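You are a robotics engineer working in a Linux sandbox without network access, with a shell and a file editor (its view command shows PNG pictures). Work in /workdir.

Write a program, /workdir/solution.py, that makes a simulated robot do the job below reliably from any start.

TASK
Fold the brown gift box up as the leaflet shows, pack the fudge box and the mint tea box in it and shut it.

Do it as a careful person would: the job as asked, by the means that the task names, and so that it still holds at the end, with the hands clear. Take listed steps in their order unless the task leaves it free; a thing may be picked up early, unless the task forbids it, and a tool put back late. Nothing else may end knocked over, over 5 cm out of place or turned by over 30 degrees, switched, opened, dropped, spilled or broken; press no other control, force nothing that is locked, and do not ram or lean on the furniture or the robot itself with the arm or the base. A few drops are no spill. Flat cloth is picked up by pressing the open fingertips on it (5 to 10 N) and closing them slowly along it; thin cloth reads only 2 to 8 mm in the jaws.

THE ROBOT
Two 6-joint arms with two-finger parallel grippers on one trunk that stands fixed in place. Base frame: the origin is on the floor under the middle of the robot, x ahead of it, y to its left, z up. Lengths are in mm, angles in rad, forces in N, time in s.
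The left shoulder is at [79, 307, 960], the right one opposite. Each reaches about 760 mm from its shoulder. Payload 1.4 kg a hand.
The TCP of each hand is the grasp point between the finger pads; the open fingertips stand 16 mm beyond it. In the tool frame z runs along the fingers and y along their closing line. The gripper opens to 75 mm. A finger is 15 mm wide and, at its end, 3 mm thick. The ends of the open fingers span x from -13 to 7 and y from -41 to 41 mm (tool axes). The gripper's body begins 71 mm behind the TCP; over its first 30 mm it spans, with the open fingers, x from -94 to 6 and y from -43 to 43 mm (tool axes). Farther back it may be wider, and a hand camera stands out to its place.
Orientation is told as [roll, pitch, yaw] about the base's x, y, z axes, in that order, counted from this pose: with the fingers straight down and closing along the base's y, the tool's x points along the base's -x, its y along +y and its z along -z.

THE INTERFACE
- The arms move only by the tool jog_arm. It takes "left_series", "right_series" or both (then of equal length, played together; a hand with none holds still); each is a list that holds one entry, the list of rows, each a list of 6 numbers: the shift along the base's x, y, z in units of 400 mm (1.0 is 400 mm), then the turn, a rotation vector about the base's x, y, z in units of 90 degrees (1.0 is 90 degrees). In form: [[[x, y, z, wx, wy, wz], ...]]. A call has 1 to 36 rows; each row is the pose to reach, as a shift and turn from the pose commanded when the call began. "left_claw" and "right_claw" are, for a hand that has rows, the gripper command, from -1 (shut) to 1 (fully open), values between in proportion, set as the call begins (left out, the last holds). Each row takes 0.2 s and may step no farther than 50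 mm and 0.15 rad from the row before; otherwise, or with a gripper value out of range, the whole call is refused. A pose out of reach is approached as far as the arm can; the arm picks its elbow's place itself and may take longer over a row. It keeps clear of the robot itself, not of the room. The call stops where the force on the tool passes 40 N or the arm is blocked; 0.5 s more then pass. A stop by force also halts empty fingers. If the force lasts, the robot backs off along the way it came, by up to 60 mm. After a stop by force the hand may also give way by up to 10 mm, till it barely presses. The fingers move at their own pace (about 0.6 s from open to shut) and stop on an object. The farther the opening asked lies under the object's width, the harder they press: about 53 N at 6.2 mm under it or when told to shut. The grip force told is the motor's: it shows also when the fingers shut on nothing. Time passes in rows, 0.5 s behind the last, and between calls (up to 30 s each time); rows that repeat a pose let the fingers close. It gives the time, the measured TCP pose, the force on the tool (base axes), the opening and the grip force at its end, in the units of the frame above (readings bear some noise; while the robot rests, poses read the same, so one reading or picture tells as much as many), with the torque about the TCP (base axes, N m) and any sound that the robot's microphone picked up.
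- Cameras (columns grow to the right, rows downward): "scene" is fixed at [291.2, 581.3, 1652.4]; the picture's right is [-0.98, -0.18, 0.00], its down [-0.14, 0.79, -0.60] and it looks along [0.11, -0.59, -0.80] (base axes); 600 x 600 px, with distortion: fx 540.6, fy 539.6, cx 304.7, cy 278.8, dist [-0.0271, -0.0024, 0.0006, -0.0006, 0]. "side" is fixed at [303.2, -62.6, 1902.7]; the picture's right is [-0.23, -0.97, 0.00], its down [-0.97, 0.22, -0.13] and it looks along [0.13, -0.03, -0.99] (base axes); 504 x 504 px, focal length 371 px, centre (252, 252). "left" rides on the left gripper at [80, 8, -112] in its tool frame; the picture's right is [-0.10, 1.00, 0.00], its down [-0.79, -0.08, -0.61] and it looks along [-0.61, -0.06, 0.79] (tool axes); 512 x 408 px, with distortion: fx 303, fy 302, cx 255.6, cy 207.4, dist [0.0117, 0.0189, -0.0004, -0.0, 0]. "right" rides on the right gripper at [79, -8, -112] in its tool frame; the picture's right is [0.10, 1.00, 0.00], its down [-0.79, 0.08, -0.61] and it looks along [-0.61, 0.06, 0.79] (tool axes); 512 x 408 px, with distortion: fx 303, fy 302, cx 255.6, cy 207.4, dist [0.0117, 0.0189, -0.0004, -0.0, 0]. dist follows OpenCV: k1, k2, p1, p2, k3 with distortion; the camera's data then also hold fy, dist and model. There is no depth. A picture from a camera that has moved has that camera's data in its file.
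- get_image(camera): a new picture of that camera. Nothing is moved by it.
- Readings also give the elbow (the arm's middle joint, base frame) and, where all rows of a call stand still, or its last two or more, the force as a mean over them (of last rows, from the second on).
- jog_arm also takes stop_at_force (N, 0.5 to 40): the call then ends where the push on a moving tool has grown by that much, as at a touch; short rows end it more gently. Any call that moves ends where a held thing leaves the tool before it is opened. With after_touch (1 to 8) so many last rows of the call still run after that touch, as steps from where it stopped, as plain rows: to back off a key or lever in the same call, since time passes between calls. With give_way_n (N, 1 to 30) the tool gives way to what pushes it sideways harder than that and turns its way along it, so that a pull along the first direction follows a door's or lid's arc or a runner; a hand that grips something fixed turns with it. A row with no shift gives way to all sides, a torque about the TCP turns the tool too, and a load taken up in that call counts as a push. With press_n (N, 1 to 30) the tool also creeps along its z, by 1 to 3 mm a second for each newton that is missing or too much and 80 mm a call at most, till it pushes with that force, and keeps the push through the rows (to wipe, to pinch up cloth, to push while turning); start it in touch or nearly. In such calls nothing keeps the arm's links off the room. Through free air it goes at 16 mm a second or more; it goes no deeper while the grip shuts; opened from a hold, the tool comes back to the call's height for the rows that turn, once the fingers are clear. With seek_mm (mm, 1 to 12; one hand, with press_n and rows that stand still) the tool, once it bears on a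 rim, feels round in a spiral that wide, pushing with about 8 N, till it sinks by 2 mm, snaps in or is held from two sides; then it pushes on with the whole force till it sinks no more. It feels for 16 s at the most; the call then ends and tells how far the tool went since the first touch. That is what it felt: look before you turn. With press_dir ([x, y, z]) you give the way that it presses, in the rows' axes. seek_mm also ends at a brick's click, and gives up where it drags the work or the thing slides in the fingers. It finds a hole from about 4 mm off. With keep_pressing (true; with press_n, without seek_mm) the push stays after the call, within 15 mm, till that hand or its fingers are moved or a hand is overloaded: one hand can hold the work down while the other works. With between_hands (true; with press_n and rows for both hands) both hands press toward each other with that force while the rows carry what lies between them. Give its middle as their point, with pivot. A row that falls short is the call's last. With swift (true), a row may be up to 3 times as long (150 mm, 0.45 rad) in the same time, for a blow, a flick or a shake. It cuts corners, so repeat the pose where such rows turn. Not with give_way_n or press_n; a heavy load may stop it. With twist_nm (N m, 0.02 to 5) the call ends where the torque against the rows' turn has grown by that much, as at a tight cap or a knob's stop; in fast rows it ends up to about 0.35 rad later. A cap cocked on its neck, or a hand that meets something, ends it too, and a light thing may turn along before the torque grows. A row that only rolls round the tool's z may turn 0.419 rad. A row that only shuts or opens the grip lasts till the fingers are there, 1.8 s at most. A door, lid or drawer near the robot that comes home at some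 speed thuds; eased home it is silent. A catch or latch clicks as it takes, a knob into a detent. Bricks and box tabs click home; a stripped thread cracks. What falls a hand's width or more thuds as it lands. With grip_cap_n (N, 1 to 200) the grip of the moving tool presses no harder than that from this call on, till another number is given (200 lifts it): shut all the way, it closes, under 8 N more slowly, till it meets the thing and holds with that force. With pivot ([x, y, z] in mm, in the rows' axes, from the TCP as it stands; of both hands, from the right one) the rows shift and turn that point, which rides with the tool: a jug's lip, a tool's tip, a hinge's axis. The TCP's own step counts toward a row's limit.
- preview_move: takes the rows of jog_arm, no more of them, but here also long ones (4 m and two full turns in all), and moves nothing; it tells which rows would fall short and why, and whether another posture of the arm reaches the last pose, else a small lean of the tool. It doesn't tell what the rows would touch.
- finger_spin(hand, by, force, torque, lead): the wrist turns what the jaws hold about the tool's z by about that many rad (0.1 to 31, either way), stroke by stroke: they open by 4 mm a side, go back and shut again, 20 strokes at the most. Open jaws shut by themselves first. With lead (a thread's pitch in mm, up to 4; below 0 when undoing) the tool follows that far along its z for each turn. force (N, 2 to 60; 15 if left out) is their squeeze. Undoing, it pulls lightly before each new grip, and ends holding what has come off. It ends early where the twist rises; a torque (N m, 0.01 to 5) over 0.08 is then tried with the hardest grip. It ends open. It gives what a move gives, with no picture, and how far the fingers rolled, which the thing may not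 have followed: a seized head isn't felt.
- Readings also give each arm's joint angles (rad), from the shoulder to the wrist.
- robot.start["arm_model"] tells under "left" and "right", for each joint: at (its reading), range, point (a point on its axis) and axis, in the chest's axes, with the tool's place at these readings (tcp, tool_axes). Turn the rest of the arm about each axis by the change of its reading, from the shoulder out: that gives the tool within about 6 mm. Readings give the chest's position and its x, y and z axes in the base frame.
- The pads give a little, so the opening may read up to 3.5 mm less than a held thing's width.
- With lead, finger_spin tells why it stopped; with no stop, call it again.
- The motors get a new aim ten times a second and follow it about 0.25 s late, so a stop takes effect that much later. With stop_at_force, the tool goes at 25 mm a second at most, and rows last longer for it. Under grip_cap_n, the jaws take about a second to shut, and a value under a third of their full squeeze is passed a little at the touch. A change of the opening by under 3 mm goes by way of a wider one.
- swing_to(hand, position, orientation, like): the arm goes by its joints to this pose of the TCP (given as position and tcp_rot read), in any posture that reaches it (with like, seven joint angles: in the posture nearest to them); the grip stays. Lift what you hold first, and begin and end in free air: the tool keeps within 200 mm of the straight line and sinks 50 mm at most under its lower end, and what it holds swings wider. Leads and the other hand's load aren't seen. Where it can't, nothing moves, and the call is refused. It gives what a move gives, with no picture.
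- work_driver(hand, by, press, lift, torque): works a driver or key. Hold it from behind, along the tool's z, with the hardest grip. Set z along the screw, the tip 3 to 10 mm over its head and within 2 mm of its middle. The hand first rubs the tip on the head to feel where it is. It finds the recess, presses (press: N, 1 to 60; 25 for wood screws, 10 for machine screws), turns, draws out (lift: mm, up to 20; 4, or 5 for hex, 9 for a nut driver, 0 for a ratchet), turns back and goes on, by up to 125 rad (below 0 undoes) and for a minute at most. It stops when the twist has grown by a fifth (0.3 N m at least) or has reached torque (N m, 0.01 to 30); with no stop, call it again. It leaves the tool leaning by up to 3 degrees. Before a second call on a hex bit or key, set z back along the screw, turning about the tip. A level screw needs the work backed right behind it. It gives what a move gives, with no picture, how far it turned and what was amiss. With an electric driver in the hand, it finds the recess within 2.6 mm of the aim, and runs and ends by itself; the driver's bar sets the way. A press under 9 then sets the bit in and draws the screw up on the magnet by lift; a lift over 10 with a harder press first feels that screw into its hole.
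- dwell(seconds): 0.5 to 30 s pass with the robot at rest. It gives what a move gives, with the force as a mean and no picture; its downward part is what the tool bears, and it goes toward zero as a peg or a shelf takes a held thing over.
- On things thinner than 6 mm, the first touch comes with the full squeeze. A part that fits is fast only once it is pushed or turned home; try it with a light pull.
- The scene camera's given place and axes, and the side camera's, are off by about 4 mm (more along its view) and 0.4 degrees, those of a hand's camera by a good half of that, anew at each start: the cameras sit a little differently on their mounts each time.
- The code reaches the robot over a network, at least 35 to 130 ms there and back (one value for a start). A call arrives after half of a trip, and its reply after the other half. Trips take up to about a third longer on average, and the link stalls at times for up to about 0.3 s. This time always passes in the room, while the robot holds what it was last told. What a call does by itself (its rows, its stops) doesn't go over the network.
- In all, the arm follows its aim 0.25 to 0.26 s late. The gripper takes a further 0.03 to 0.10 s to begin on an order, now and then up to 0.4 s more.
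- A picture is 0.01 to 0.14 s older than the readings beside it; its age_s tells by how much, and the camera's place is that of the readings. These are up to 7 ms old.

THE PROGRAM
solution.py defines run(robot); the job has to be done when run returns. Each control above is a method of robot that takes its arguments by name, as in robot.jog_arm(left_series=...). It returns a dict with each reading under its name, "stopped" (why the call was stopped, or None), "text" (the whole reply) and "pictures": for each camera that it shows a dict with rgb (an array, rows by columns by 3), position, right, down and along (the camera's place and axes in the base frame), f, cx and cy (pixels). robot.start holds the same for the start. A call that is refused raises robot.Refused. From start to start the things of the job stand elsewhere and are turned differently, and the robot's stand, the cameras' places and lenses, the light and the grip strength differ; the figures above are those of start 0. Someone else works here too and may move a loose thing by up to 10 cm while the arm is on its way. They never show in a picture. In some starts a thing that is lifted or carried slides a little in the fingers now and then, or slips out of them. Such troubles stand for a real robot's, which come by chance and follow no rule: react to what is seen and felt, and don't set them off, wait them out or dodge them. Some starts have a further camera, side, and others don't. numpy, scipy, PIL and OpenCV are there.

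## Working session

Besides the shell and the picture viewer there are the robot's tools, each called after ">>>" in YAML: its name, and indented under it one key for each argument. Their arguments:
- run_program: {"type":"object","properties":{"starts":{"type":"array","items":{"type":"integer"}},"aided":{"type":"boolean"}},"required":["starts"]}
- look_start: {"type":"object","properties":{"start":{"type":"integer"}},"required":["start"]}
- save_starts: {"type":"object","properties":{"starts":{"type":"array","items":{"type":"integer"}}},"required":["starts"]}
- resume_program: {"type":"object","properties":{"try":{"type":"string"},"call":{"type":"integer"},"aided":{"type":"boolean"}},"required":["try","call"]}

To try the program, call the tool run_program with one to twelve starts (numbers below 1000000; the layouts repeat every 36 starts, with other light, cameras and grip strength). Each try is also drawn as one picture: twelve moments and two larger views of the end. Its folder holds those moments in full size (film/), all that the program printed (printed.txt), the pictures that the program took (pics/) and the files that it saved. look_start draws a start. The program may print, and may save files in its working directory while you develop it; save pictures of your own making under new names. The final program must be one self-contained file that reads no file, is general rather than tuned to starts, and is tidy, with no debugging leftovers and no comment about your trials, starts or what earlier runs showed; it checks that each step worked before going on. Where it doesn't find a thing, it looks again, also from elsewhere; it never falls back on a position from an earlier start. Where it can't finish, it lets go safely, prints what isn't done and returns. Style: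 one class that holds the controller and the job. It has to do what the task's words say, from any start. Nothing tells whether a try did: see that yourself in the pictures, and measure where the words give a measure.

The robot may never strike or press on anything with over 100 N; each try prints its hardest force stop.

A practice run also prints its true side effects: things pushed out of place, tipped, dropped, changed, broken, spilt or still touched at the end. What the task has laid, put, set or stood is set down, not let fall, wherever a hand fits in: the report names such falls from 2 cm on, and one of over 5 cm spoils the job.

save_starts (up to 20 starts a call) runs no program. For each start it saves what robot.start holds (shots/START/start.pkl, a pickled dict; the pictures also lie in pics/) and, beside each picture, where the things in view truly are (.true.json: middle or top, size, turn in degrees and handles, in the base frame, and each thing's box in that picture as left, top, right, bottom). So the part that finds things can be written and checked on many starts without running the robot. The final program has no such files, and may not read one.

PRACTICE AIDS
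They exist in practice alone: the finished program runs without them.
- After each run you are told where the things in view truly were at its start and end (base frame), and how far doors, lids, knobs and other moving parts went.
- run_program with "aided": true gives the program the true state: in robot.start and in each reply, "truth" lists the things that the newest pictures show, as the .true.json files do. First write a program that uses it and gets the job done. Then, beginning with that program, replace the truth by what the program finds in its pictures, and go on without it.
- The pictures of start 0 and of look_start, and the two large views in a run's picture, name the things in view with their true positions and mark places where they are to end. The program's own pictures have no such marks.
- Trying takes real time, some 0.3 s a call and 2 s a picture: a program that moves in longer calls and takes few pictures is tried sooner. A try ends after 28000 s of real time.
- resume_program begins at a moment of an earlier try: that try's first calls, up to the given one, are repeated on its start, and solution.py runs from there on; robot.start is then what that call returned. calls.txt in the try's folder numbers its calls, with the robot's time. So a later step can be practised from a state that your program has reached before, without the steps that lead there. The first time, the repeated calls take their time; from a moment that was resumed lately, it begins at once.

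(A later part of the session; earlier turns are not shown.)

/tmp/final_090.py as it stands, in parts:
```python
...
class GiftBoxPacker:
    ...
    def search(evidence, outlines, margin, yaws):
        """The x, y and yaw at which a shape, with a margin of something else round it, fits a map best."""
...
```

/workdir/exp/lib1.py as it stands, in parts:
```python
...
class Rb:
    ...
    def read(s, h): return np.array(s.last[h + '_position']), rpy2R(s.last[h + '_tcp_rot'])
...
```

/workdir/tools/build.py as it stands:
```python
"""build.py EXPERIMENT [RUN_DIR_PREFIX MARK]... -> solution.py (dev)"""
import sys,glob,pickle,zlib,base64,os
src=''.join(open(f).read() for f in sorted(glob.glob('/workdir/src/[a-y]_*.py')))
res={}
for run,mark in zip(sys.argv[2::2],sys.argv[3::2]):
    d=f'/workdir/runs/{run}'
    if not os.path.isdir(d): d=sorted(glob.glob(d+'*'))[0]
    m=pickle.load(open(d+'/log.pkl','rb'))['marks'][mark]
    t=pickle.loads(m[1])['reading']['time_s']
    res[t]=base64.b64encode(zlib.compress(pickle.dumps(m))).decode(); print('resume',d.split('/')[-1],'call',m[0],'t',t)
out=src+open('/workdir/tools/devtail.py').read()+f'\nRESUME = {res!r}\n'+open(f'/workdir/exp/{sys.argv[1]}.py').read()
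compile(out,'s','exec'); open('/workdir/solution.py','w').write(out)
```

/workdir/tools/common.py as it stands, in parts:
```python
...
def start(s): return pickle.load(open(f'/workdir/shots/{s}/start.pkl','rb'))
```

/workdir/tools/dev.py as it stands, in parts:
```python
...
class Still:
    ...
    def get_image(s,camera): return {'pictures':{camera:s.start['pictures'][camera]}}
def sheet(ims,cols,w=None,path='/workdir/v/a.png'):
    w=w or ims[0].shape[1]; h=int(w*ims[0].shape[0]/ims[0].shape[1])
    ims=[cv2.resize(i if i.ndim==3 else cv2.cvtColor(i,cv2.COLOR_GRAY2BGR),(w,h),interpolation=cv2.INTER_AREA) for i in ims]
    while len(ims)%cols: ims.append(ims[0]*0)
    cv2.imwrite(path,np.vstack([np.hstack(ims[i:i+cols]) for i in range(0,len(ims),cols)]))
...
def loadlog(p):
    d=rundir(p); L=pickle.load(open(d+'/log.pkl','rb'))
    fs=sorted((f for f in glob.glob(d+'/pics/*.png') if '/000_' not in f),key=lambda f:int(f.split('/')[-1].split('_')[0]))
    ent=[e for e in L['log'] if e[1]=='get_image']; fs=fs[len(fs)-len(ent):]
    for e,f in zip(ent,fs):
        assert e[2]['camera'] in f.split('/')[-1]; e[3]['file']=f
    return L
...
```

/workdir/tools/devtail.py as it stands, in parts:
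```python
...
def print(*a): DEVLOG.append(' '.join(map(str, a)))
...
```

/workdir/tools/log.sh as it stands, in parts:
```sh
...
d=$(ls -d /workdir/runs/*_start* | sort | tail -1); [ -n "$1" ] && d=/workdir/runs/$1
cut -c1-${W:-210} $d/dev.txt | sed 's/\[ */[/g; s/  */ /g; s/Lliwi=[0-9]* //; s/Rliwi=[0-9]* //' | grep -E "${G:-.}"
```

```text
truly, at the start (base frame, mm): brown gift box middle [387.0, 121.0, 741.0], turned -95.0 degrees; fudge box middle [636.0, 338.0, 750.0], turned -104.0 degrees; brown gift box inside top [391.0, 121.0, 743.0], turned -95.0 degrees; mint tea box middle [296.0, -255.0, 750.0], turned 6.0 degrees; brown gift box right inner wall middle [367.0, -85.0, 741.0], turned to 0.0 degrees (shut 90.0, open 0.0); brown gift box right wall top middle [371.0, -50.0, 741.0], turned to 0.0 degrees (shut 90.0, open 0.0); brown gift box right outer wall middle [374.0, -14.0, 741.0], turned to 0.0 degrees (shut 90.0, open 0.0); brown gift box right front ear middle [280.0, 2.0, 741.0], turned to -0.0 degrees (shut 90.0, open 0.0); brown gift box right back ear middle [470.0, -16.0, 741.0], turned to 0.0 degrees (shut 90.0, open 0.0); brown gift box front wall middle [291.0, 130.0, 741.0], turned to 0.0 degrees (shut 90.0, open 0.0); brown gift box back wall middle [483.0, 112.0, 741.0], turned to -0.0 degrees (shut 90.0, open 0.0); brown gift box right lid wing middle [568.0, -13.0, 741.0], turned to 0.0 degrees (shut 90.0, open 0.0); brown gift box left inner wall middle [406.0, 327.0, 741.0], turned to 0.0 degrees (shut 90.0, open 0.0); brown gift box left front ear middle [304.0, 258.0, 741.0], turned to -0.0 degrees (shut 90.0, open 0.0); brown gift box left wall top middle [403.0, 292.0, 741.0], turned to 0.0 degrees (shut 90.0, open 0.0);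 brown gift box lid middle [577.0, 103.0, 741.0], turned to -0.0 degrees (shut 90.0, open 0.0)
truly, at the end (base frame, mm): brown gift box middle [394.0, -3.0, 741.0], turned -96.0 degrees; brown gift box right wall top middle [384.0, -102.0, 807.0], turned to 78.9 degrees (shut 90.0, open 0.0); brown gift box left wall top middle [405.0, 97.0, 807.0], turned to 87.9 degrees (shut 90.0, open 0.0); brown gift box right outer wall middle [383.0, -106.0, 774.0], turned to 89.7 degrees (shut 90.0, open 0.0); brown gift box left outer wall middle [405.0, 100.0, 774.0], turned to 89.6 degrees (shut 90.0, open 0.0); brown gift box right inner wall middle [384.0, -99.0, 776.0], turned to 100.4 degrees (shut 90.0, open 0.0); brown gift box left inner wall middle [404.0, 93.0, 775.0], turned to 91.5 degrees (shut 90.0, open 0.0); box leaflet middle [666.0, -288.0, 873.0], turned -103.0 degrees; brown gift box lid middle [394.0, -3.0, 804.0], turned to 90.9 degrees (shut 90.0, open 0.0); brown gift box front wall middle [329.0, 4.0, 774.0], turned to 87.6 degrees (shut 90.0, open 0.0); brown gift box tuck flap middle [333.0, 4.0, 773.0], turned to 88.6 degrees (shut 90.0, open 0.0); brown gift box back wall middle [457.0, -9.0, 774.0], turned to 91.2 degrees (shut 90.0, open 0.0)
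truly, parts that move: brown gift box right inner wall turns from 90 (shut) to 0 (open) degrees: 0 at the start, 0 to 131.8 on the way, 100.4 at the end; brown gift box right wall top turns from 90 (shut) to 0 (open) degrees: 0 at the start, -0.2 to 81 on the way, 78.9 at the end; brown gift box right outer wall turns from 90 (shut) to 0 (open) degrees: 0 at the start, -0.2 to 90.9 on the way, 89.7 at the end; brown gift box right front ear turns from 90 (shut) to 0 (open) degrees: -0 at the start, -23.2 to 163 on the way, 89.6 at the end; brown gift box right back ear turns from 90 (shut) to 0 (open) degrees: 0 at the start, -20 to 148.4 on the way, 89.6 at the end; brown gift box front wall turns from 90 (shut) to 0 (open) degrees: 0 at the start, 0 to 144.8 on the way, 87.6 at the end; brown gift box back wall turns from 90 (shut) to 0 (open) degrees: -0 at the start, -0.1 to 144.8 on the way, 91.2 at the end; brown gift box right lid wing turns from 90 (shut) to 0 (open) degrees: 0 at the start, 0 to 150.4 on the way, 89.1 at the end
The gift box is packed and shut.

start 106: the program ran to its end; ended at 837 s after 557 calls; force stops 0; side effects: none; picture: runs/090_start106/film.png
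truly, at the start (base frame, mm): brown gift box middle [394.0, -129.0, 741.0], turned -58.0 degrees; fudge box middle [284.0, 217.0, 750.0], turned 22.0 degrees; brown gift box inside top [397.0, -127.0, 743.0], turned -58.0 degrees; mint tea box middle [414.0, -465.0, 750.0], turned -43.0 degrees; brown gift box left inner wall middle [283.0, 46.0, 741.0], turned to 0.0 degrees (shut 90.0, open 0.0); brown gift box left wall top middle [302.0, 16.0, 741.0], turned to 0.0 degrees (shut 90.0, open 0.0); brown gift box left outer wall middle [321.0, -14.0, 741.0], turned to 0.0 degrees (shut 90.0, open 0.0); brown gift box front wall middle [312.0, -180.0, 741.0], turned to 0.0 degrees (shut 90.0, open 0.0); brown gift box right front ear middle [382.0, -289.0, 741.0], turned to -0.0 degrees (shut 90.0, open 0.0); brown gift box left front ear middle [244.0, -71.0, 741.0], turned to -0.0 degrees (shut 90.0, open 0.0); brown gift box left back ear middle [405.0, 31.0, 741.0], turned to 0.0 degrees (shut 90.0, open 0.0); brown gift box right outer wall middle [466.0, -244.0, 741.0], turned to 0.0 degrees (shut 90.0, open 0.0); brown gift box right wall top middle [485.0, -274.0, 741.0], turned to 0.0 degrees (shut 90.0, open 0.0); brown gift box right inner wall middle [504.0, -304.0, 741.0], turned to 0.0 degrees (shut 90.0, open 0.0); brown gift box left lid wing middle [494.0, 72.0, 741.0], turned to 0.0 degrees (shut 90.0, open 0.0); brown gift box back wall middle [475.0, -77.0, 741.0], turned to -0.0 degrees (shut 90.0, open 0.0)
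truly, at the end (base frame, mm): brown gift box middle [402.0, -4.0, 741.0], turned -90.0 degrees; brown gift box right wall top middle [402.0, -104.0, 807.0], turned to 78.6 degrees (shut 90.0, open 0.0); brown gift box left wall top middle [402.0, 96.0, 807.0], turned to 78.8 degrees (shut 90.0, open 0.0); brown gift box right outer wall middle [402.0, -108.0, 774.0], turned to 89.7 degrees (shut 90.0, open 0.0); brown gift box right front ear middle [363.0, -104.0, 776.0], turned to 89.6 degrees (shut 90.0, open 0.0); brown gift box left outer wall middle [402.0, 99.0, 774.0], turned to 89.7 degrees (shut 90.0, open 0.0); brown gift box left front ear middle [363.0, 96.0, 776.0], turned to 89.6 degrees (shut 90.0, open 0.0); brown gift box right inner wall middle [402.0, -100.0, 776.0], turned to 100.6 degrees (shut 90.0, open 0.0); brown gift box right lid wing middle [402.0, -96.0, 780.0], turned to 89.1 degrees (shut 90.0, open 0.0); brown gift box left inner wall middle [402.0, 92.0, 776.0], turned to 100.5 degrees (shut 90.0, open 0.0); brown gift box left lid wing middle [402.0, 88.0, 780.0], turned to 90.2 degrees (shut 90.0, open 0.0); box leaflet middle [689.0, -457.0, 873.0], turned -100.0 degrees; brown gift box lid middle [402.0, -4.0, 804.0], turned to 90.9 degrees (shut 90.0, open 0.0); brown gift box tuck flap middle [340.0, -4.0, 773.0], turned to 88.5 degrees (shut 90.0, open 0.0); brown gift box front wall middle [335.0, -4.0, 774.0], turned to 83.9 degrees (shut 90.0, open 0.0); brown gift box back wall middle [465.0, -4.0, 774.0], turned to 91.2 degrees (shut 90.0, open 0.0)
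truly, parts that move: brown gift box left inner wall turns from 90 (shut) to 0 (open) degrees: 0 at the start, 0 to 130.1 on the way, 100.5 at the end; brown gift box left wall top turns from 90 (shut) to 0 (open) degrees: 0 at the start, 0 to 80.4 on the way, 78.8 at the end; brown gift box left outer wall turns from 90 (shut) to 0 (open) degrees: 0 at the start, -0.2 to 90.5 on the way, 89.7 at the end; brown gift box front wall turns from 90 (shut) to 0 (open) degrees: 0 at the start, 0 to 144.5 on the way, 83.9 at the end; brown gift box right front ear turns from 90 (shut) to 0 (open) degrees: -0 at the start, -22.2 to 159.6 on the way, 89.6 at the end; brown gift box left front ear turns from 90 (shut) to 0 (open) degrees: -0 at the start, -22.2 to 155.5 on the way, 89.6 at the end; brown gift box left back ear turns from 90 (shut) to 0 (open) degrees: 0 at the start, -16.3 to 155.8 on the way, 89.6 at the end; brown gift box right outer wall turns from 90 (shut) to 0 (open) degrees: 0 at the start, -0.2 to 90.8 on the way, 89.7 at the end
The gift box is packed and shut.
```

View /workdir/runs/090_start78/film.png

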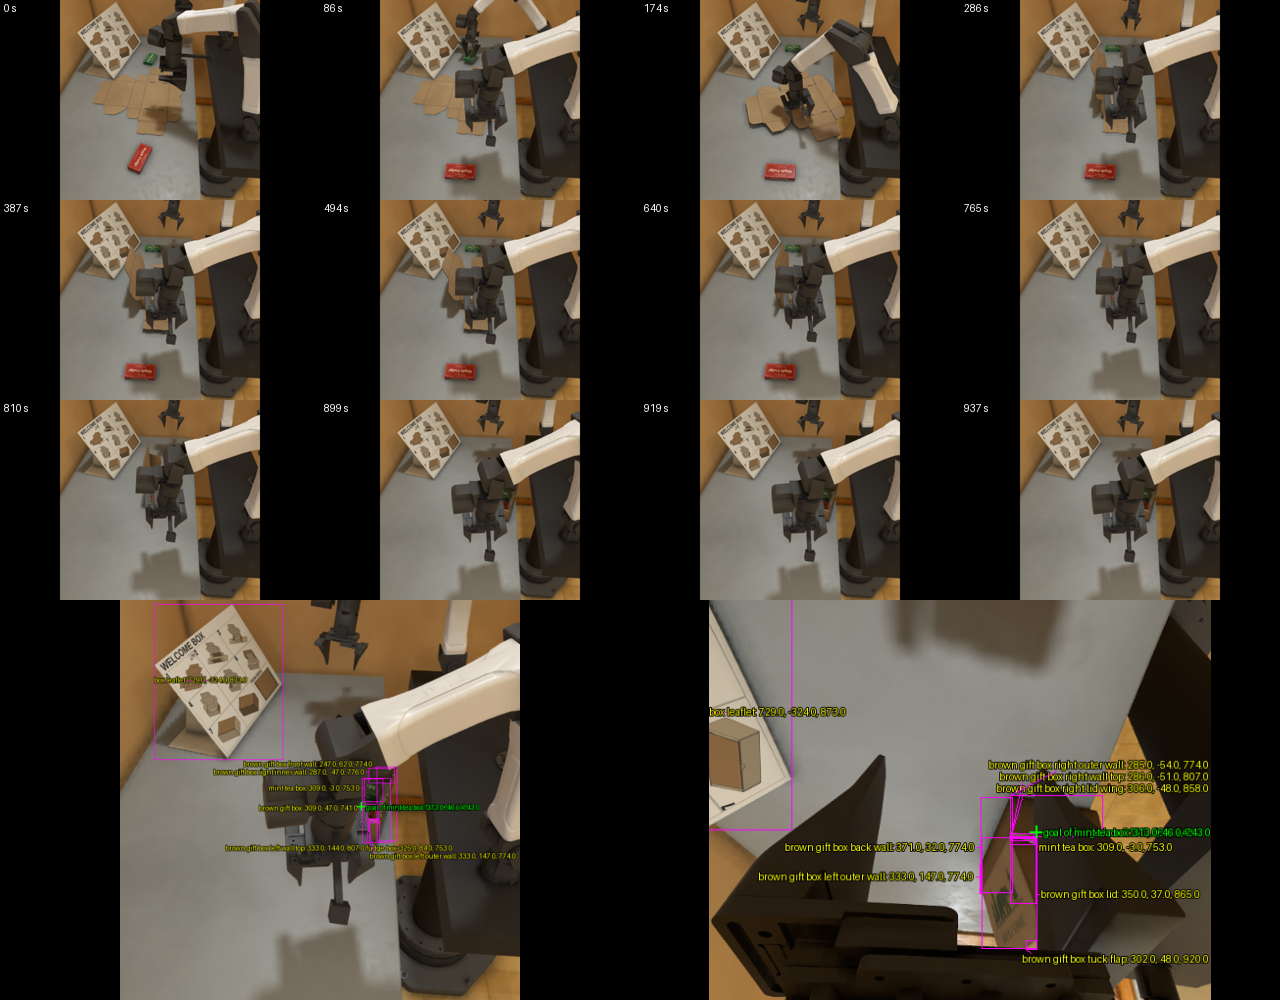

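```bash
cd /workdir; ls runs/090_start78 runs/090_start78/film; tail -130 runs/090_start78/calls.txt | cut -c1-170 | awk 'NR<=75'
```

```text
runs/090_start78:
calls.txt
film
film.png
pics
printed.txt
solution.py

runs/090_start78/film:
00_0s.png
01_86s.png
02_174s.png
03_286s.png
04_387s.png
05_494s.png
06_640s.png
07_765s.png
08_810s.png
09_899s.png
10_919s.png
11_937s.png
500 765.2 s get_image
501 765.3 s get_image
502 765.5 s get_image
503 767.0 s jog_arm
504 767.1 s get_image
505 767.2 s get_image
506 767.3 s get_image
507 767.5 s get_image
508 770.4 s jog_arm
509 772.0 s jog_arm
510 773.3 s jog_arm
511 775.0 s jog_arm
512 776.2 s jog_arm
513 777.5 s jog_arm
514 781.7 s jog_arm
515 785.4 s jog_arm
516 787.8 s jog_arm
517 793.4 s dwell
518 796.1 s jog_arm
519 800.3 s jog_arm
520 801.5 s jog_arm
521 802.5 s jog_arm
522 804.1 s jog_arm
523 806.5 s jog_arm
524 807.6 s jog_arm
525 807.6 s get_image
526 807.8 s get_image
527 807.9 s get_image
528 808.0 s get_image
529 809.7 s jog_arm
530 809.8 s get_image
531 809.9 s get_image
532 810.0 s get_image
533 810.1 s get_image
534 813.3 s jog_arm
535 815.2 s jog_arm
536 816.0 s jog_arm
537 817.1 s jog_arm
538 818.4 s jog_arm
539 819.1 s jog_arm
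540 824.6 s jog_arm
541 826.0 s jog_arm
542 827.1 s jog_arm
543 828.5 s jog_arm
544 829.7 s jog_arm
545 831.3 s jog_arm
546 834.4 s jog_arm
547 836.0 s jog_arm
548 837.0 s jog_arm
549 838.0 s jog_arm
550 839.0 s jog_arm
551 841.4 s jog_arm
552 844.0 s jog_arm
553 845.9 s jog_arm
554 847.9 s jog_arm
555 849.9 s jog_arm
556 851.9 s jog_arm
557 853.3 s jog_arm
558 855.2 s jog_arm
559 857.2 s jog_arm
560 859.1 s jog_arm
561 860.1 s jog_arm
562 861.6 s jog_arm
563 863.0 s jog_arm
564 865.5 s jog_arm
565 867.3 s jog_arm
566 869.1 s jog_arm
567 870.5 s jog_arm
568 872.9 s jog_arm
569 879.5 s dwell
570 882.3 s jog_arm
571 885.2 s jog_arm
572 890.8 s dwell
573 892.0 s jog_arm
574 892.8 s swing_to
```

```bash
cd /workdir && python3 tools/build.py all
```

```text
(no output)
```

>>> run_program:
  starts: [78,100]
  aided: true

```text
start 78: the program ran to its end; ended at 884 s after 572 calls; force stops 1, the hardest at 40 N; side effects: none; picture: runs/091_start78/film.png
truly, at the start (base frame, mm): brown gift box middle [432.0, 9.0, 741.0], turned -91.0 degrees; fudge box middle [459.0, 365.0, 750.0], turned 72.0 degrees; brown gift box inside top [436.0, 9.0, 743.0], turned -91.0 degrees; mint tea box middle [497.0, -298.0, 750.0], turned 76.0 degrees; brown gift box left front ear middle [339.0, 140.0, 741.0], turned to -0.0 degrees (shut 90.0, open 0.0); brown gift box front wall middle [335.0, 11.0, 741.0], turned to 0.0 degrees (shut 90.0, open 0.0); brown gift box left outer wall middle [434.0, 145.0, 741.0], turned to 0.0 degrees (shut 90.0, open 0.0); brown gift box left wall top middle [435.0, 181.0, 741.0], turned to 0.0 degrees (shut 90.0, open 0.0); brown gift box left inner wall middle [436.0, 216.0, 741.0], turned to 0.0 degrees (shut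 90.0, open 0.0); brown gift box left back ear middle [529.0, 136.0, 741.0], turned to 0.0 degrees (shut 90.0, open 0.0); brown gift box right front ear middle [334.0, -118.0, 741.0], turned to -0.0 degrees (shut 90.0, open 0.0); brown gift box back wall middle [528.0, 7.0, 741.0], turned to -0.0 degrees (shut 90.0, open 0.0); brown gift box right outer wall middle [429.0, -127.0, 741.0], turned to 0.0 degrees (shut 90.0, open 0.0); brown gift box right inner wall middle [428.0, -198.0, 741.0], turned to 0.0 degrees (shut 90.0, open 0.0); brown gift box right wall top middle [428.0, -163.0, 741.0], turned to 0.0 degrees (shut 90.0, open 0.0); brown gift box left lid wing middle [627.0, 122.0, 741.0], turned to 0.0 degrees (shut 90.0, open 0.0)
truly, at the end (base frame, mm): brown gift box middle [409.0, -5.0, 741.0], turned -88.0 degrees; brown gift box left wall top middle [406.0, 95.0, 807.0], turned to 78.9 degrees (shut 90.0, open 0.0); brown gift box right wall top middle [413.0, -105.0, 807.0], turned to 78.7 degrees (shut 90.0, open 0.0); brown gift box left outer wall middle [406.0, 98.0, 774.0], turned to 89.7 degrees (shut 90.0, open 0.0); brown gift box right front ear middle [375.0, -107.0, 775.0], turned to 89.6 degrees (shut 90.0, open 0.0); brown gift box right outer wall middle [413.0, -109.0, 774.0], turned to 89.7 degrees (shut 90.0, open 0.0); brown gift box left front ear middle [368.0, 93.0, 775.0], turned to 89.6 degrees (shut 90.0, open 0.0); brown gift box left inner wall middle [406.0, 91.0, 776.0], turned to 100.4 degrees (shut 90.0, open 0.0); brown gift box right inner wall middle [412.0, -102.0, 776.0], turned to 100.6 degrees (shut 90.0, open 0.0); box leaflet middle [729.0, -324.0, 873.0], turned -103.0 degrees; brown gift box lid middle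 [410.0, -5.0, 804.0], turned to 90.9 degrees (shut 90.0, open 0.0); brown gift box front wall middle [343.0, -8.0, 774.0], turned to 85.9 degrees (shut 90.0, open 0.0); brown gift box back wall middle [473.0, -3.0, 774.0], turned to 91.2 degrees (shut 90.0, open 0.0)
truly, parts that move: brown gift box left front ear turns from 90 (shut) to 0 (open) degrees: -0 at the start, -19.4 to 167.6 on the way, 89.6 at the end; brown gift box front wall turns from 90 (shut) to 0 (open) degrees: 0 at the start, 0 to 143.5 on the way, 85.9 at the end; brown gift box left outer wall turns from 90 (shut) to 0 (open) degrees: 0 at the start, -0.1 to 90.6 on the way, 89.7 at the end; brown gift box left wall top turns from 90 (shut) to 0 (open) degrees: 0 at the start, -0.2 to 80.7 on the way, 78.9 at the end; brown gift box left inner wall turns from 90 (shut) to 0 (open) degrees: 0 at the start, 0 to 133.7 on the way, 100.4 at the end; brown gift box left back ear turns from 90 (shut) to 0 (open) degrees: 0 at the start, -16.4 to 150.1 on the way, 89.5 at the end; brown gift box right front ear turns from 90 (shut) to 0 (open) degrees: -0 at the start, -19.4 to 161 on the way, 89.6 at the end; brown gift box back wall turns from 90 (shut) to 0 (open) degrees: -0 at the start, -0.1 to 144.8 on the way, 91.2 at the end
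DONE

start 100: the program ran to its end; ended at 991 s after 660 calls; force stops 1, the hardest at 40 N; side effects: none; picture: runs/091_start100/film.png
truly, at the start (base frame, mm): brown gift box middle [356.0, 68.0, 741.0], turned -175.0 degrees; fudge box middle [451.0, 451.0, 750.0], turned 36.0 degrees; brown gift box inside top [356.0, 64.0, 743.0], turned -175.0 degrees; mint tea box middle [250.0, -340.0, 750.0], turned -45.0 degrees; brown gift box front wall middle [347.0, 164.0, 741.0], turned to 0.0 degrees (shut 90.0, open 0.0); brown gift box lid middle [374.0, -122.0, 741.0], turned to 0.0 degrees (shut 90.0, open 0.0); brown gift box right lid wing middle [258.0, -134.0, 741.0], turned to 0.0 degrees (shut 90.0, open 0.0); brown gift box back wall middle [365.0, -28.0, 741.0], turned to -0.0 degrees (shut 90.0, open 0.0); brown gift box right back ear middle [237.0, -39.0, 741.0], turned to 0.0 degrees (shut 90.0, open 0.0); brown gift box tuck flap middle [383.0, -213.0, 741.0], turned to -0.0 degrees (shut 90.0, open 0.0); brown gift box right front ear middle [219.0, 151.0, 741.0], turned to -0.0 degrees (shut 90.0, open 0.0); brown gift box left front ear middle [475.0, 175.0, 741.0], turned to -0.0 degrees (shut 90.0, open 0.0); brown gift box left lid wing middle [490.0, -112.0, 741.0], turned to 0.0 degrees (shut 90.0, open 0.0); brown gift box right outer wall middle [221.0, 55.0, 741.0], turned to -0.0 degrees (shut 90.0, open 0.0); brown gift box left back ear middle [493.0, -14.0, 741.0], turned to 0.0 degrees (shut 90.0, open 0.0); brown gift box left outer wall middle [491.0, 81.0, 741.0], turned to 0.0 degrees (shut 90.0, open 0.0)
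truly, at the end (base frame, mm): brown gift box middle [373.0, -2.0, 741.0], turned -96.0 degrees; brown gift box left wall top middle [385.0, 97.0, 807.0], turned to 78.9 degrees (shut 90.0, open 0.0); brown gift box right wall top middle [362.0, -102.0, 807.0], turned to 89.6 degrees (shut 90.0, open 0.0); brown gift box left outer wall middle [385.0, 101.0, 774.0], turned to 89.7 degrees (shut 90.0, open 0.0); brown gift box right outer wall middle [362.0, -105.0, 774.0], turned to 89.6 degrees (shut 90.0, open 0.0); brown gift box left inner wall middle [384.0, 94.0, 776.0], turned to 100.3 degrees (shut 90.0, open 0.0); brown gift box right inner wall middle [363.0, -98.0, 775.0], turned to 89.7 degrees (shut 90.0, open 0.0); box leaflet middle [633.0, -211.0, 873.0], turned -98.0 degrees; brown gift box lid middle [374.0, -2.0, 804.0], turned to 90.9 degrees (shut 90.0, open 0.0); brown gift box front wall middle [309.0, 5.0, 774.0], turned to 88.6 degrees (shut 90.0, open 0.0); brown gift box tuck flap middle [312.0, 5.0, 773.0], turned to 88.7 degrees (shut 90.0, open 0.0); brown gift box back wall middle [436.0, -9.0, 774.0], turned to 91.2 degrees (shut 90.0, open 0.0)
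truly, parts that move: brown gift box front wall turns from 90 (shut) to 0 (open) degrees: 0 at the start, -0.4 to 143.1 on the way, 88.6 at the end; brown gift box lid turns from 90 (shut) to 0 (open) degrees: 0 at the start, -3.6 to 91 on the way, 90.9 at the end; brown gift box right lid wing turns from 90 (shut) to 0 (open) degrees: 0 at the start, 0 to 134.1 on the way, 89.1 at the end; brown gift box back wall turns from 90 (shut) to 0 (open) degrees: -0 at the start, -0.1 to 144.4 on the way, 91.2 at the end; brown gift box right back ear turns from 90 (shut) to 0 (open) degrees: 0 at the start, -19.1 to 150.6 on the way, 89.6 at the end; brown gift box tuck flap turns from 90 (shut) to 0 (open) degrees: -0 at the start, -3.4 to 135.8 on the way, 88.7 at the end; brown gift box right front ear turns from 90 (shut) to 0 (open) degrees: -0 at the start, -18.3 to 159.9 on the way, 89.6 at the end; brown gift box left front ear turns from 90 (shut) to 0 (open) degrees: -0 at the start, -18.3 to 161.5 on the way, 89.6 at the end
[2 #161 fold_front_wall<stand_front_wall: the arms stopped: out of reach] [13 #493 grip<pick<store: the arms stopped: out of reach] DONE
```

```bash
cd /workdir && ls runs/090_start78/pics/*.png | tail -75 | xargs -n1 basename | tr '\n' ' '; cat tools/show.py; sed -n 470,500p runs/090_start78/calls.txt | tr '\n' ';'
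```

```text
429_side.png 459_left.png 460_right.png 461_scene.png 462_side.png 466_left.png 471_left.png 477_left.png 479_left.png 480_right.png 481_scene.png 482_side.png 486_right.png 491_right.png 497_right.png 499_left.png 500_right.png 501_scene.png 502_side.png 514_left.png 515_right.png 516_scene.png 517_side.png 536_left.png 537_right.png 538_scene.png 539_side.png 541_left.png 542_right.png 543_scene.png 544_side.png 562_left.png 563_right.png 565_scene.png 566_side.png 568_left.png 569_right.png 570_scene.png 571_side.png 616_left.png 617_right.png 618_scene.png 619_side.png 622_left.png 623_right.png 624_scene.png 625_side.png 627_left.png 628_right.png 629_scene.png 630_side.png 634_left.png 635_right.png 636_scene.png 637_side.png 639_left.png 640_right.png 641_scene.png 642_side.png 646_left.png 647_right.png 648_scene.png 649_side.png 651_left.png 652_right.png 653_scene.png 654_side.png 658_left.png 659_right.png 660_scene.png 661_side.png 663_left.png 664_right.png 665_scene.png 666_side.png """show.py RUN regex cols width [zoom] : logged pictures with the model drawn on"""
import sys,re; sys.path.insert(0,'/workdir/tools')
from chk import *
run=sys.argv[1]
if run=='last': run=sorted(glob.glob('/workdir/runs/*'))[-1].split('/')[-1]
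L=loadlog(run); ims=[]; zoom=float(sys.argv[5]) if len(sys.argv)>5 else 1; ov=len(sys.argv)<7
E=[e for e in L['log'] if e[1]=='get_image']
for i,e in enumerate(E):
    if not re.search(sys.argv[2],f"{e[0]}_{e[2]['camera']}"): continue
    g,v=viewof(e); im=v.rgb[...,::-1].copy(); im=(255*(im/255.)**.8).astype(np.uint8); k=2
    im=cv2.resize(im,None,fx=k,fy=k,interpolation=cv2.INTER_CUBIC)
    nxt=next((x for x in E[i+1:] if x[0]>e[0] and not all(y[1]=='get_image' for y in L['log'] if e[0]<=y[0]<=x[0])),None)
    if ov:
        for P in g.panels(level=3):
            q,d=g.project(v,P)
            if d.min()>10: cv2.polylines(im,[np.round((q*k+(k-1)/2)*8).astype(np.int32)],True,(255,255,0),1,cv2.LINE_AA,3)
    H,W=im.shape[:2]
    c=(g.project(v,v.tip if v.name in S.HANDS else vec(g.box[0],g.box[1],780))[0]*k); w=W/zoom; h=w*.8
    x0=int(np.clip(c[0]-w/2,0,W-w)); y0=int(np.clip(c[1]-h/2,0,max(H-h,0))); im=im[y0:y0+int(h),x0:x0+int(w)]
    if v.name in S.HANDS: im=im[::-1,::-1]
    im=cv2.resize(im,(800,640)); cv2.putText(im,f'{e[0]} {v.name}',(6,30),0,1,(255,255,0),2); ims.append(im)
sheet(ims,int(sys.argv[3]),int(sys.argv[4])); print(run,len(ims))
470 714.6 s jog_arm;471 715.8 s jog_arm;472 717.8 s jog_arm;473 719.1 s jog_arm;474 720.6 s jog_arm;475 722.0 s jog_arm;476 724.4 s jog_arm;477 725.4 s jog_arm;478 725.5 s get_image;479 725.6 s get_image;480 725.7 s get_image;481 725.8 s get_image;482 729.2 s jog_arm;483 730.9 s jog_arm;484 731.7 s jog_arm;485 732.9 s jog_arm;486 734.1 s jog_arm;487 735.3 s jog_arm;488 739.4 s jog_arm;489 743.0 s jog_arm;490 745.5 s jog_arm;491 751.0 s dwell;492 753.7 s jog_arm;493 757.9 s jog_arm;494 759.1 s jog_arm;495 760.1 s jog_arm;496 761.5 s jog_arm;497 764.0 s jog_arm;498 765.0 s jog_arm;499 765.1 s get_image;500 765.2 s get_image;
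```

```bash
cd /workdir && python3 - <<'E'
import cv2,numpy as np,sys
sys.path.insert(0,'tools')
from dev import sheet
ims=[]
for n in ('536_left','537_right','539_side','562_left','563_right','566_side','568_left','569_right','571_side','616_left','617_right','619_side'):
    im=cv2.imread(f'runs/090_start78/pics/{n}.png'); im=(255*(im/255.)**.8).astype(np.uint8)
    if 'side' in n: im=im[150:330,120:345]
    im=cv2.resize(im,(512,408),interpolation=cv2.INTER_CUBIC); cv2.putText(im,n,(5,20),0,.7,(255,255,0),2); ims.append(im)
sheet(ims,3,440)
E
```

```text
(no output)
```

View /workdir/v/a.png

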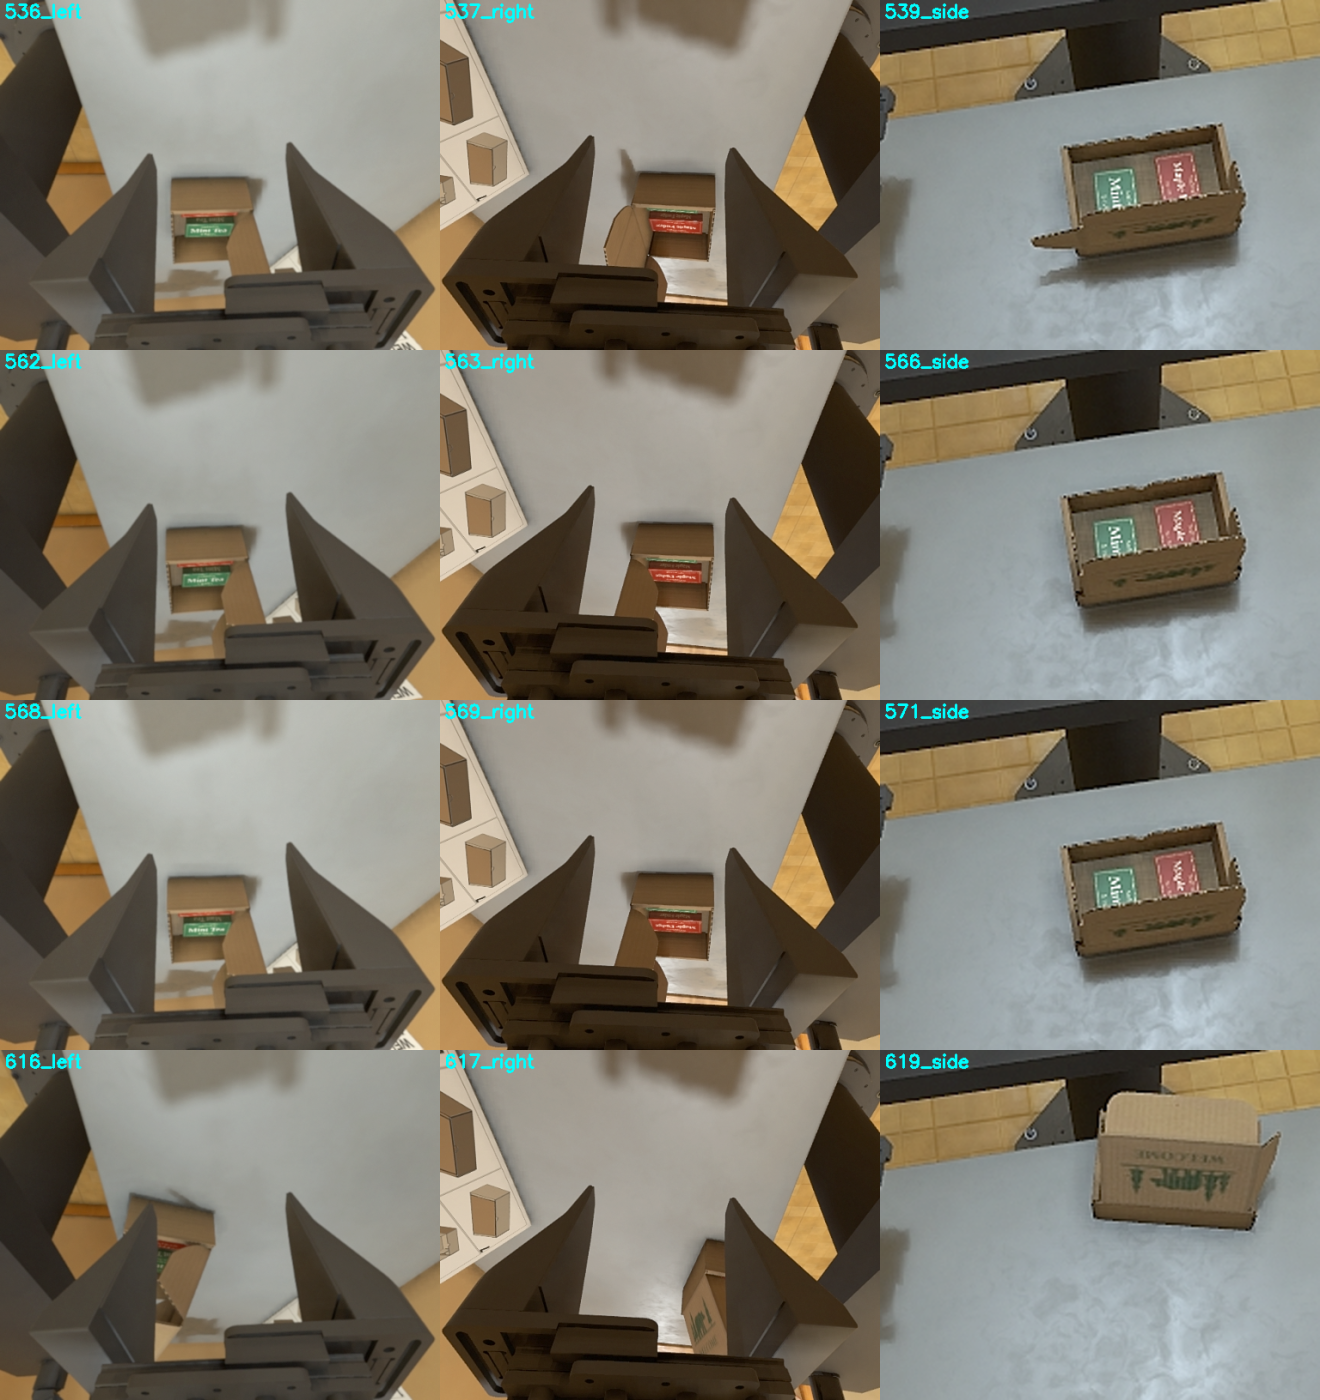

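```bash
cd /workdir && cat > solution.py <<'E'
def run(robot):
    T={}
    for t in robot.start.get('truth') or []: T[t['name']]=t
    for c in ('left','right','side','scene'):
        try:
            for t in robot.get_image(camera=c).get('truth') or []: T[t['name']]=t
        except robot.Refused: pass
    print({n.replace('brown gift box ',''):t.get('now') for n,t in T.items() if 'now' in t and ('lid' in n or 'flap' in n or 'front wall' in n)}, T['brown gift box']['centre'],T['brown gift box']['yaw'],T['brown gift box']['tilt'])
    print({k:v for k,v in robot.start.items() if any(x in k for x in ('position','force','gap','time')) and 'chest' not in k})
E
```

```text
(no output)
```

>>> resume_program:
  try: "090_start78"
  call: 533
  aided: true

```text
start 78: the program ran to its end; ended at 812 s after 4 calls; force stops 3, the hardest at 54 N; side effects: welcome box left inner is still touched; picture: runs/092_start78/film.png
truly, at the start (base frame, mm): brown gift box middle [432.0, 9.0, 741.0], turned -91.0 degrees; fudge box middle [459.0, 365.0, 750.0], turned 72.0 degrees; brown gift box inside top [436.0, 9.0, 743.0], turned -91.0 degrees; mint tea box middle [497.0, -298.0, 750.0], turned 76.0 degrees; brown gift box left front ear middle [339.0, 140.0, 741.0], turned to -0.0 degrees (shut 90.0, open 0.0); brown gift box front wall middle [335.0, 11.0, 741.0], turned to 0.0 degrees (shut 90.0, open 0.0); brown gift box left outer wall middle [434.0, 145.0, 741.0], turned to 0.0 degrees (shut 90.0, open 0.0); brown gift box left wall top middle [435.0, 181.0, 741.0], turned to 0.0 degrees (shut 90.0, open 0.0); brown gift box left inner wall middle [436.0, 216.0, 741.0], turned to 0.0 degrees (shut 90.0, open 0.0); brown gift box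 left back ear middle [529.0, 136.0, 741.0], turned to 0.0 degrees (shut 90.0, open 0.0); brown gift box right front ear middle [334.0, -118.0, 741.0], turned to -0.0 degrees (shut 90.0, open 0.0); brown gift box back wall middle [528.0, 7.0, 741.0], turned to -0.0 degrees (shut 90.0, open 0.0); brown gift box right outer wall middle [429.0, -127.0, 741.0], turned to 0.0 degrees (shut 90.0, open 0.0); brown gift box right inner wall middle [428.0, -198.0, 741.0], turned to 0.0 degrees (shut 90.0, open 0.0); brown gift box right wall top middle [428.0, -163.0, 741.0], turned to 0.0 degrees (shut 90.0, open 0.0); brown gift box left lid wing middle [627.0, 122.0, 741.0], turned to 0.0 degrees (shut 90.0, open 0.0)
truly, at the end (base frame, mm): brown gift box middle [316.0, -62.0, 762.0], turned -11.0 degrees; fudge box middle [461.0, 152.0, 750.0], turned -37.0 degrees; brown gift box inside top [317.0, -58.0, 762.0], turned -11.0 degrees; mint tea box middle [460.0, -106.0, 750.0], turned 34.0 degrees; brown gift box tuck flap middle [363.0, 187.0, 844.0], turned to 0.7 degrees (shut 90.0, open 0.0); brown gift box lid middle [348.0, 108.0, 802.0], turned to -1.1 degrees (shut 90.0, open 0.0); brown gift box front wall middle [306.0, -115.0, 814.0], turned to 84.7 degrees (shut 90.0, open 0.0); brown gift box right front ear middle [410.0, -106.0, 806.0], turned to 90.1 degrees (shut 90.0, open 0.0); brown gift box left lid wing middle [234.0, 130.0, 802.0], turned to 0.7 degrees (shut 90.0, open 0.0); brown gift box right lid wing middle [463.0, 87.0, 802.0], turned to -0.1 degrees (shut 90.0, open 0.0); brown gift box right inner wall middle [437.0, -62.0, 829.0], turned to 69.2 degrees (shut 90.0, open 0.0); brown gift box right outer wall middle [440.0, -78.0, 785.0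], turned to 49.1 degrees (shut 90.0, open 0.0); brown gift box left front ear middle [216.0, -69.0, 806.0], turned to 95.7 degrees (shut 90.0, open 0.0); box leaflet middle [729.0, -324.0, 873.0], turned -103.0 degrees; brown gift box back wall middle [333.0, 25.0, 757.0], turned to 47.5 degrees (shut 90.0, open 0.0); brown gift box left back ear middle [230.0, 29.0, 781.0], turned to 87.5 degrees (shut 90.0, open 0.0)
truly, parts that move: brown gift box left front ear turns from 90 (shut) to 0 (open) degrees: -0 at the start, -21.8 to 165.7 on the way, 95.7 at the end; brown gift box front wall turns from 90 (shut) to 0 (open) degrees: 0 at the start, 0 to 144.3 on the way, 84.7 at the end; brown gift box left outer wall turns from 90 (shut) to 0 (open) degrees: 0 at the start, -6.3 to 3.6 on the way, -0.1 at the end; brown gift box left wall top turns from 90 (shut) to 0 (open) degrees: 0 at the start, -2.1 to 2 on the way, -1 at the end; brown gift box left inner wall turns from 90 (shut) to 0 (open) degrees: 0 at the start, 0 to 49.7 on the way, 16.9 at the end; brown gift box left back ear turns from 90 (shut) to 0 (open) degrees: 0 at the start, -16.8 to 151.6 on the way, 87.5 at the end; brown gift box right front ear turns from 90 (shut) to 0 (open) degrees: -0 at the start, -21.8 to 158.1 on the way, 90.1 at the end; brown gift box back wall turns from 90 (shut) to 0 (open) degrees: -0 at the start, -0.1 to 145 on the way, 47.5 at the end
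{'tuck flap': 0.7, 'lid': -1.1, 'front wall': 84.7, 'left lid wing': 0.7, 'right lid wing': -0.1} [316.0, -62.0, 762.0] -11.0 19
{'time_s': 811.5, 'left_position': [372.6, 344.7, 946.1], 'left_ft_force': [-0.7, 0.6, 0.1], 'left_finger_gap': 74.8, 'left_gripper_force': 0.0, 'right_position': [374.8, -352.4, 943.1], 'right_ft_force': [-1.3, -0.3, -0.5], 'right_finger_gap': 74.8, 'right_gripper_force': 0.2}
```

```bash
cd /workdir && cp /tmp/final_090.py solution.py && cat > /tmp/w1.py <<'E'
import sys; sys.path.insert(0,'/workdir/tools')
from chk import *
import re
for d in sorted(glob.glob('/workdir/runs/08[1358]_*')+glob.glob('/workdir/runs/091_*')):
    t=open(d+'/dev.txt').read()
    if '== 16' not in t: continue
    a=t[t.index('== 14'):]
    far=re.findall(r'#\d+ far (.*)',a)
    m=re.search(r'== 16.*',a)[0]
    def w(s,k): x=re.search(k+r'=(-?\d+)',s); return x and int(x[1])
    print(d.split('/')[-1], 'L',w(m,'Lliwi'),'R',w(m,'Rliwi'),'| far',[ (re.search(r'[LR]\[.*?\] e\[.*?\]',f)[0], w(f,'Lliwi' if f[0]=='L' else 'Rliwi')) for f in far], 'FAIL' if 'FAIL' in a else '')
E
python3 /tmp/w1.py
```

```text
081_start10 L 89 R 90 | far [('L[ 42  58 135] e[4 5 0]', 151), ('R[ 41  57 133] e[ 4  4 -1]', 154)] FAIL
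081_start13 L 88 R 88 | far [('L[ 40  57 135] e[3 4 0]', 151), ('R[ 41  56 135] e[3 3 0]', 150)] 
081_start16 L 89 R 88 | far [('L[ 41  57 134] e[4 5 0]', 151), ('R[ 42  58 133] e[ 4  5 -1]', 150)] FAIL
081_start2 L 90 R 90 | far [('L[ 40  59 132] e[ 3  6 -2]', 153), ('R[ 40  56 135] e[3 3 0]', 152)] FAIL
081_start24 L 88 R 86 | far [('L[ 41  57 135] e[4 4 1]', 150), ('R[ 41  59 134] e[4 6 0]', 147)] FAIL
081_start27 L 90 R 90 | far [('L[ 41  58 134] e[4 5 0]', 153), ('R[ 41  58 133] e[ 4  5 -2]', 153)] 
081_start7 L 90 R 87 | far [('L[ 42  57 134] e[ 4  4 -1]', 152), ('R[ 41  57 134] e[ 3  4 -1]', 148)] 
083_start11 L 85 R 88 | far [('L[ 41  59 133] e[ 4  6 -1]', 145), ('R[ 43  59 135] e[6 6 0]', 150)] 
083_start15 L 92 R 91 | far [('L[ 40  57 133] e[ 3  4 -1]', 156), ('R[ 41  58 133] e[ 3  5 -2]', 155)] 
083_start16 L 89 R 87 | far [('L[ 41  57 133] e[ 4  4 -1]', 152), ('R[ 42  58 134] e[4 6 0]', 148)] 
083_start17 L 89 R 90 | far [('L[ 42  58 135] e[5 6 0]', 152), ('R[ 42  57 135] e[5 4 0]', 154)] 
083_start20 L 91 R 91 | far [('L[ 41  58 134] e[ 4  5 -1]', 154), ('R[ 42  57 133] e[ 4  4 -1]', 155)] 
083_start24 L 90 R 88 | far [('L[ 41  56 134] e[4 3 0]', 153), ('R[ 43  58 134] e[ 6  5 -1]', 150)] 
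083_start28 L 89 R 87 | far [('L[ 40  57 135] e[3 4 0]', 151), ('R[ 42  59 133] e[ 4  6 -2]', 148)] 
083_start4 L 87 R 87 | far [('L[ 43  58 135] e[6 5 0]', 148), ('R[ 42  58 133] e[ 5  5 -1]', 148)] 
085_start36 L 86 R 91 | far [('L[ 42  58 132] e[ 4  5 -2]', 146), ('R[ 43  59 134] e[ 5  6 -1]', 155)] 
085_start38 L 90 R 89 | far [('L[ 42  58 133] e[ 5  5 -1]', 153), ('R[ 43  58 134] e[6 5 0]', 152)] 
085_start39 L 91 R 91 | far [('L[ 41  58 132] e[ 4  6 -2]', 155), ('R[ 41  58 134] e[4 6 0]', 154)] 
085_start41 L 86 R 87 | far [('L[ 42  59 134] e[5 6 0]', 147), ('R[ 42  57 134] e[ 5  4 -1]', 148)] 
085_start57 L 90 R 87 | far [('L[ 42  57 134] e[4 4 0]', 154), ('R[ 43  57 134] e[ 5  4 -1]', 148)] 
085_start59 L 89 R 89 | far [('L[ 42  58 134] e[5 5 0]', 151), ('R[ 44  58 136] e[7 5 2]', 151)] 
085_start65 L 88 R 86 | far [('L[ 42  58 134] e[ 5  5 -1]', 150), ('R[ 42  58 134] e[4 5 0]', 147)] FAIL
085_start66 L 92 R 88 | far [('L[ 42  57 133] e[ 4  5 -1]', 157), ('R[ 41  58 133] e[ 4  5 -2]', 151)] 
085_start69 L 91 R 87 | far [('L[ 40  57 134] e[2 4 0]', 154), ('R[ 42  58 134] e[4 5 0]', 147)] 
088_start37 L 88 R 88 | far [('L[ 41  57 134] e[ 4  4 -1]', 151), ('R[ 42  58 134] e[ 5  5 -1]', 150)] 
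088_start50 L 89 R 90 | far [('L[ 42  56 134] e[ 5  3 -1]', 152), ('R[ 41  57 134] e[3 5 0]', 152)] 
088_start52 L 89 R 86 | far [('L[ 41  57 133] e[ 4  4 -2]', 152), ('R[ 41  58 134] e[4 5 0]', 147)] 
088_start56 L 95 R 90 | far [('L[ 40  57 133] e[ 3  4 -2]', 162), ('R[ 42  58 133] e[ 4  5 -1]', 153)] 
088_start57 L 89 R 84 | far [('L[ 43  58 135] e[5 5 0]', 152), ('R[ 40  58 133] e[ 3  5 -2]', 144)] 
088_start58 L 90 R 84 | far [('L[ 41  57 135] e[4 4 0]', 153), ('R[ 40  59 135] e[3 6 0]', 143)] 
088_start65 L 88 R 88 | far [('L[ 43  58 133] e[ 6  5 -2]', 150), ('R[ 42  56 135] e[5 3 0]', 149)] 
091_start100 L 92 R 78 | far [('L[ 41  57 134] e[4 4 0]', 156), ('R[ 48  66 133] e[10 13 -2]', 134)] 
091_start78 L 90 R 90 | far [('L[ 42  58 134] e[ 5  5 -1]', 153), ('R[ 41  57 134] e[ 4  4 -1]', 153)] 
```

```bash
cd /workdir && cat runs/090_start78/pics/571_side.json | head -c 600; echo; cat runs/090_start78/pics/568_left.json | head -c 900; python3 - <<'E'
import cv2,numpy as np,sys,glob
sys.path.insert(0,'tools')
from dev import sheet
ims=[]
def crop(f,c):
    im=cv2.imread(f); im=(255*(im/255.)**.7).astype(np.uint8); im=im[c[0]:c[1],c[2]:c[3]]
    im=cv2.resize(im,(600,500),interpolation=cv2.INTER_CUBIC); cv2.putText(im,f[5:],(5,20),0,.6,(255,255,0),2); return im
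R='runs/090_start78/pics/'
L=loadlog=None
ims+=[crop(R+'539_side.png',(195,295,190,310)),crop(R+'571_side.png',(195,295,190,310)),crop(R+'568_left.png',(180,350,170,374))]
import pickle
from chk import loadlog
L=loadlog('091_start78'); n16=L['marks']['16'][0]; n15=L['marks']['15'][0]
f=lambda cam,n:[e for e in L['log'] if e[1]=='get_image' and e[2]['camera']==cam and e[0]<=n][-1][3]['file'][9:]
ims+=[crop(f('side',n15),(195,295,190,310)),crop(f('side',n16+6),(195,295,190,310)),crop(f('left',n16+6),(180,350,170,374))]
sheet(ims,3,480)
E
```

```text
{"position": [721.5, -68.6, 1842.2], "right": [0.1579, 0.9875, 0.0], "down": [0.9463, -0.1513, -0.2856], "along": [-0.282, 0.0451, -0.9584], "f": 442.6, "cx": 252.0, "cy": 252.0, "age_s": 0.077}
{"position": [349.3, 444.4, 1035.9], "right": [0.9848, 0.0947, 0.1462], "down": [-0.0509, -0.6461, 0.7616], "along": [0.1666, -0.7574, -0.6314], "f": 303.0, "cx": 255.6, "cy": 207.4, "fy": 302.0, "dist": [0.0117, 0.0189, -0.0004, -0.0, 0], "model": "radial", "age_s": 0.084}
```

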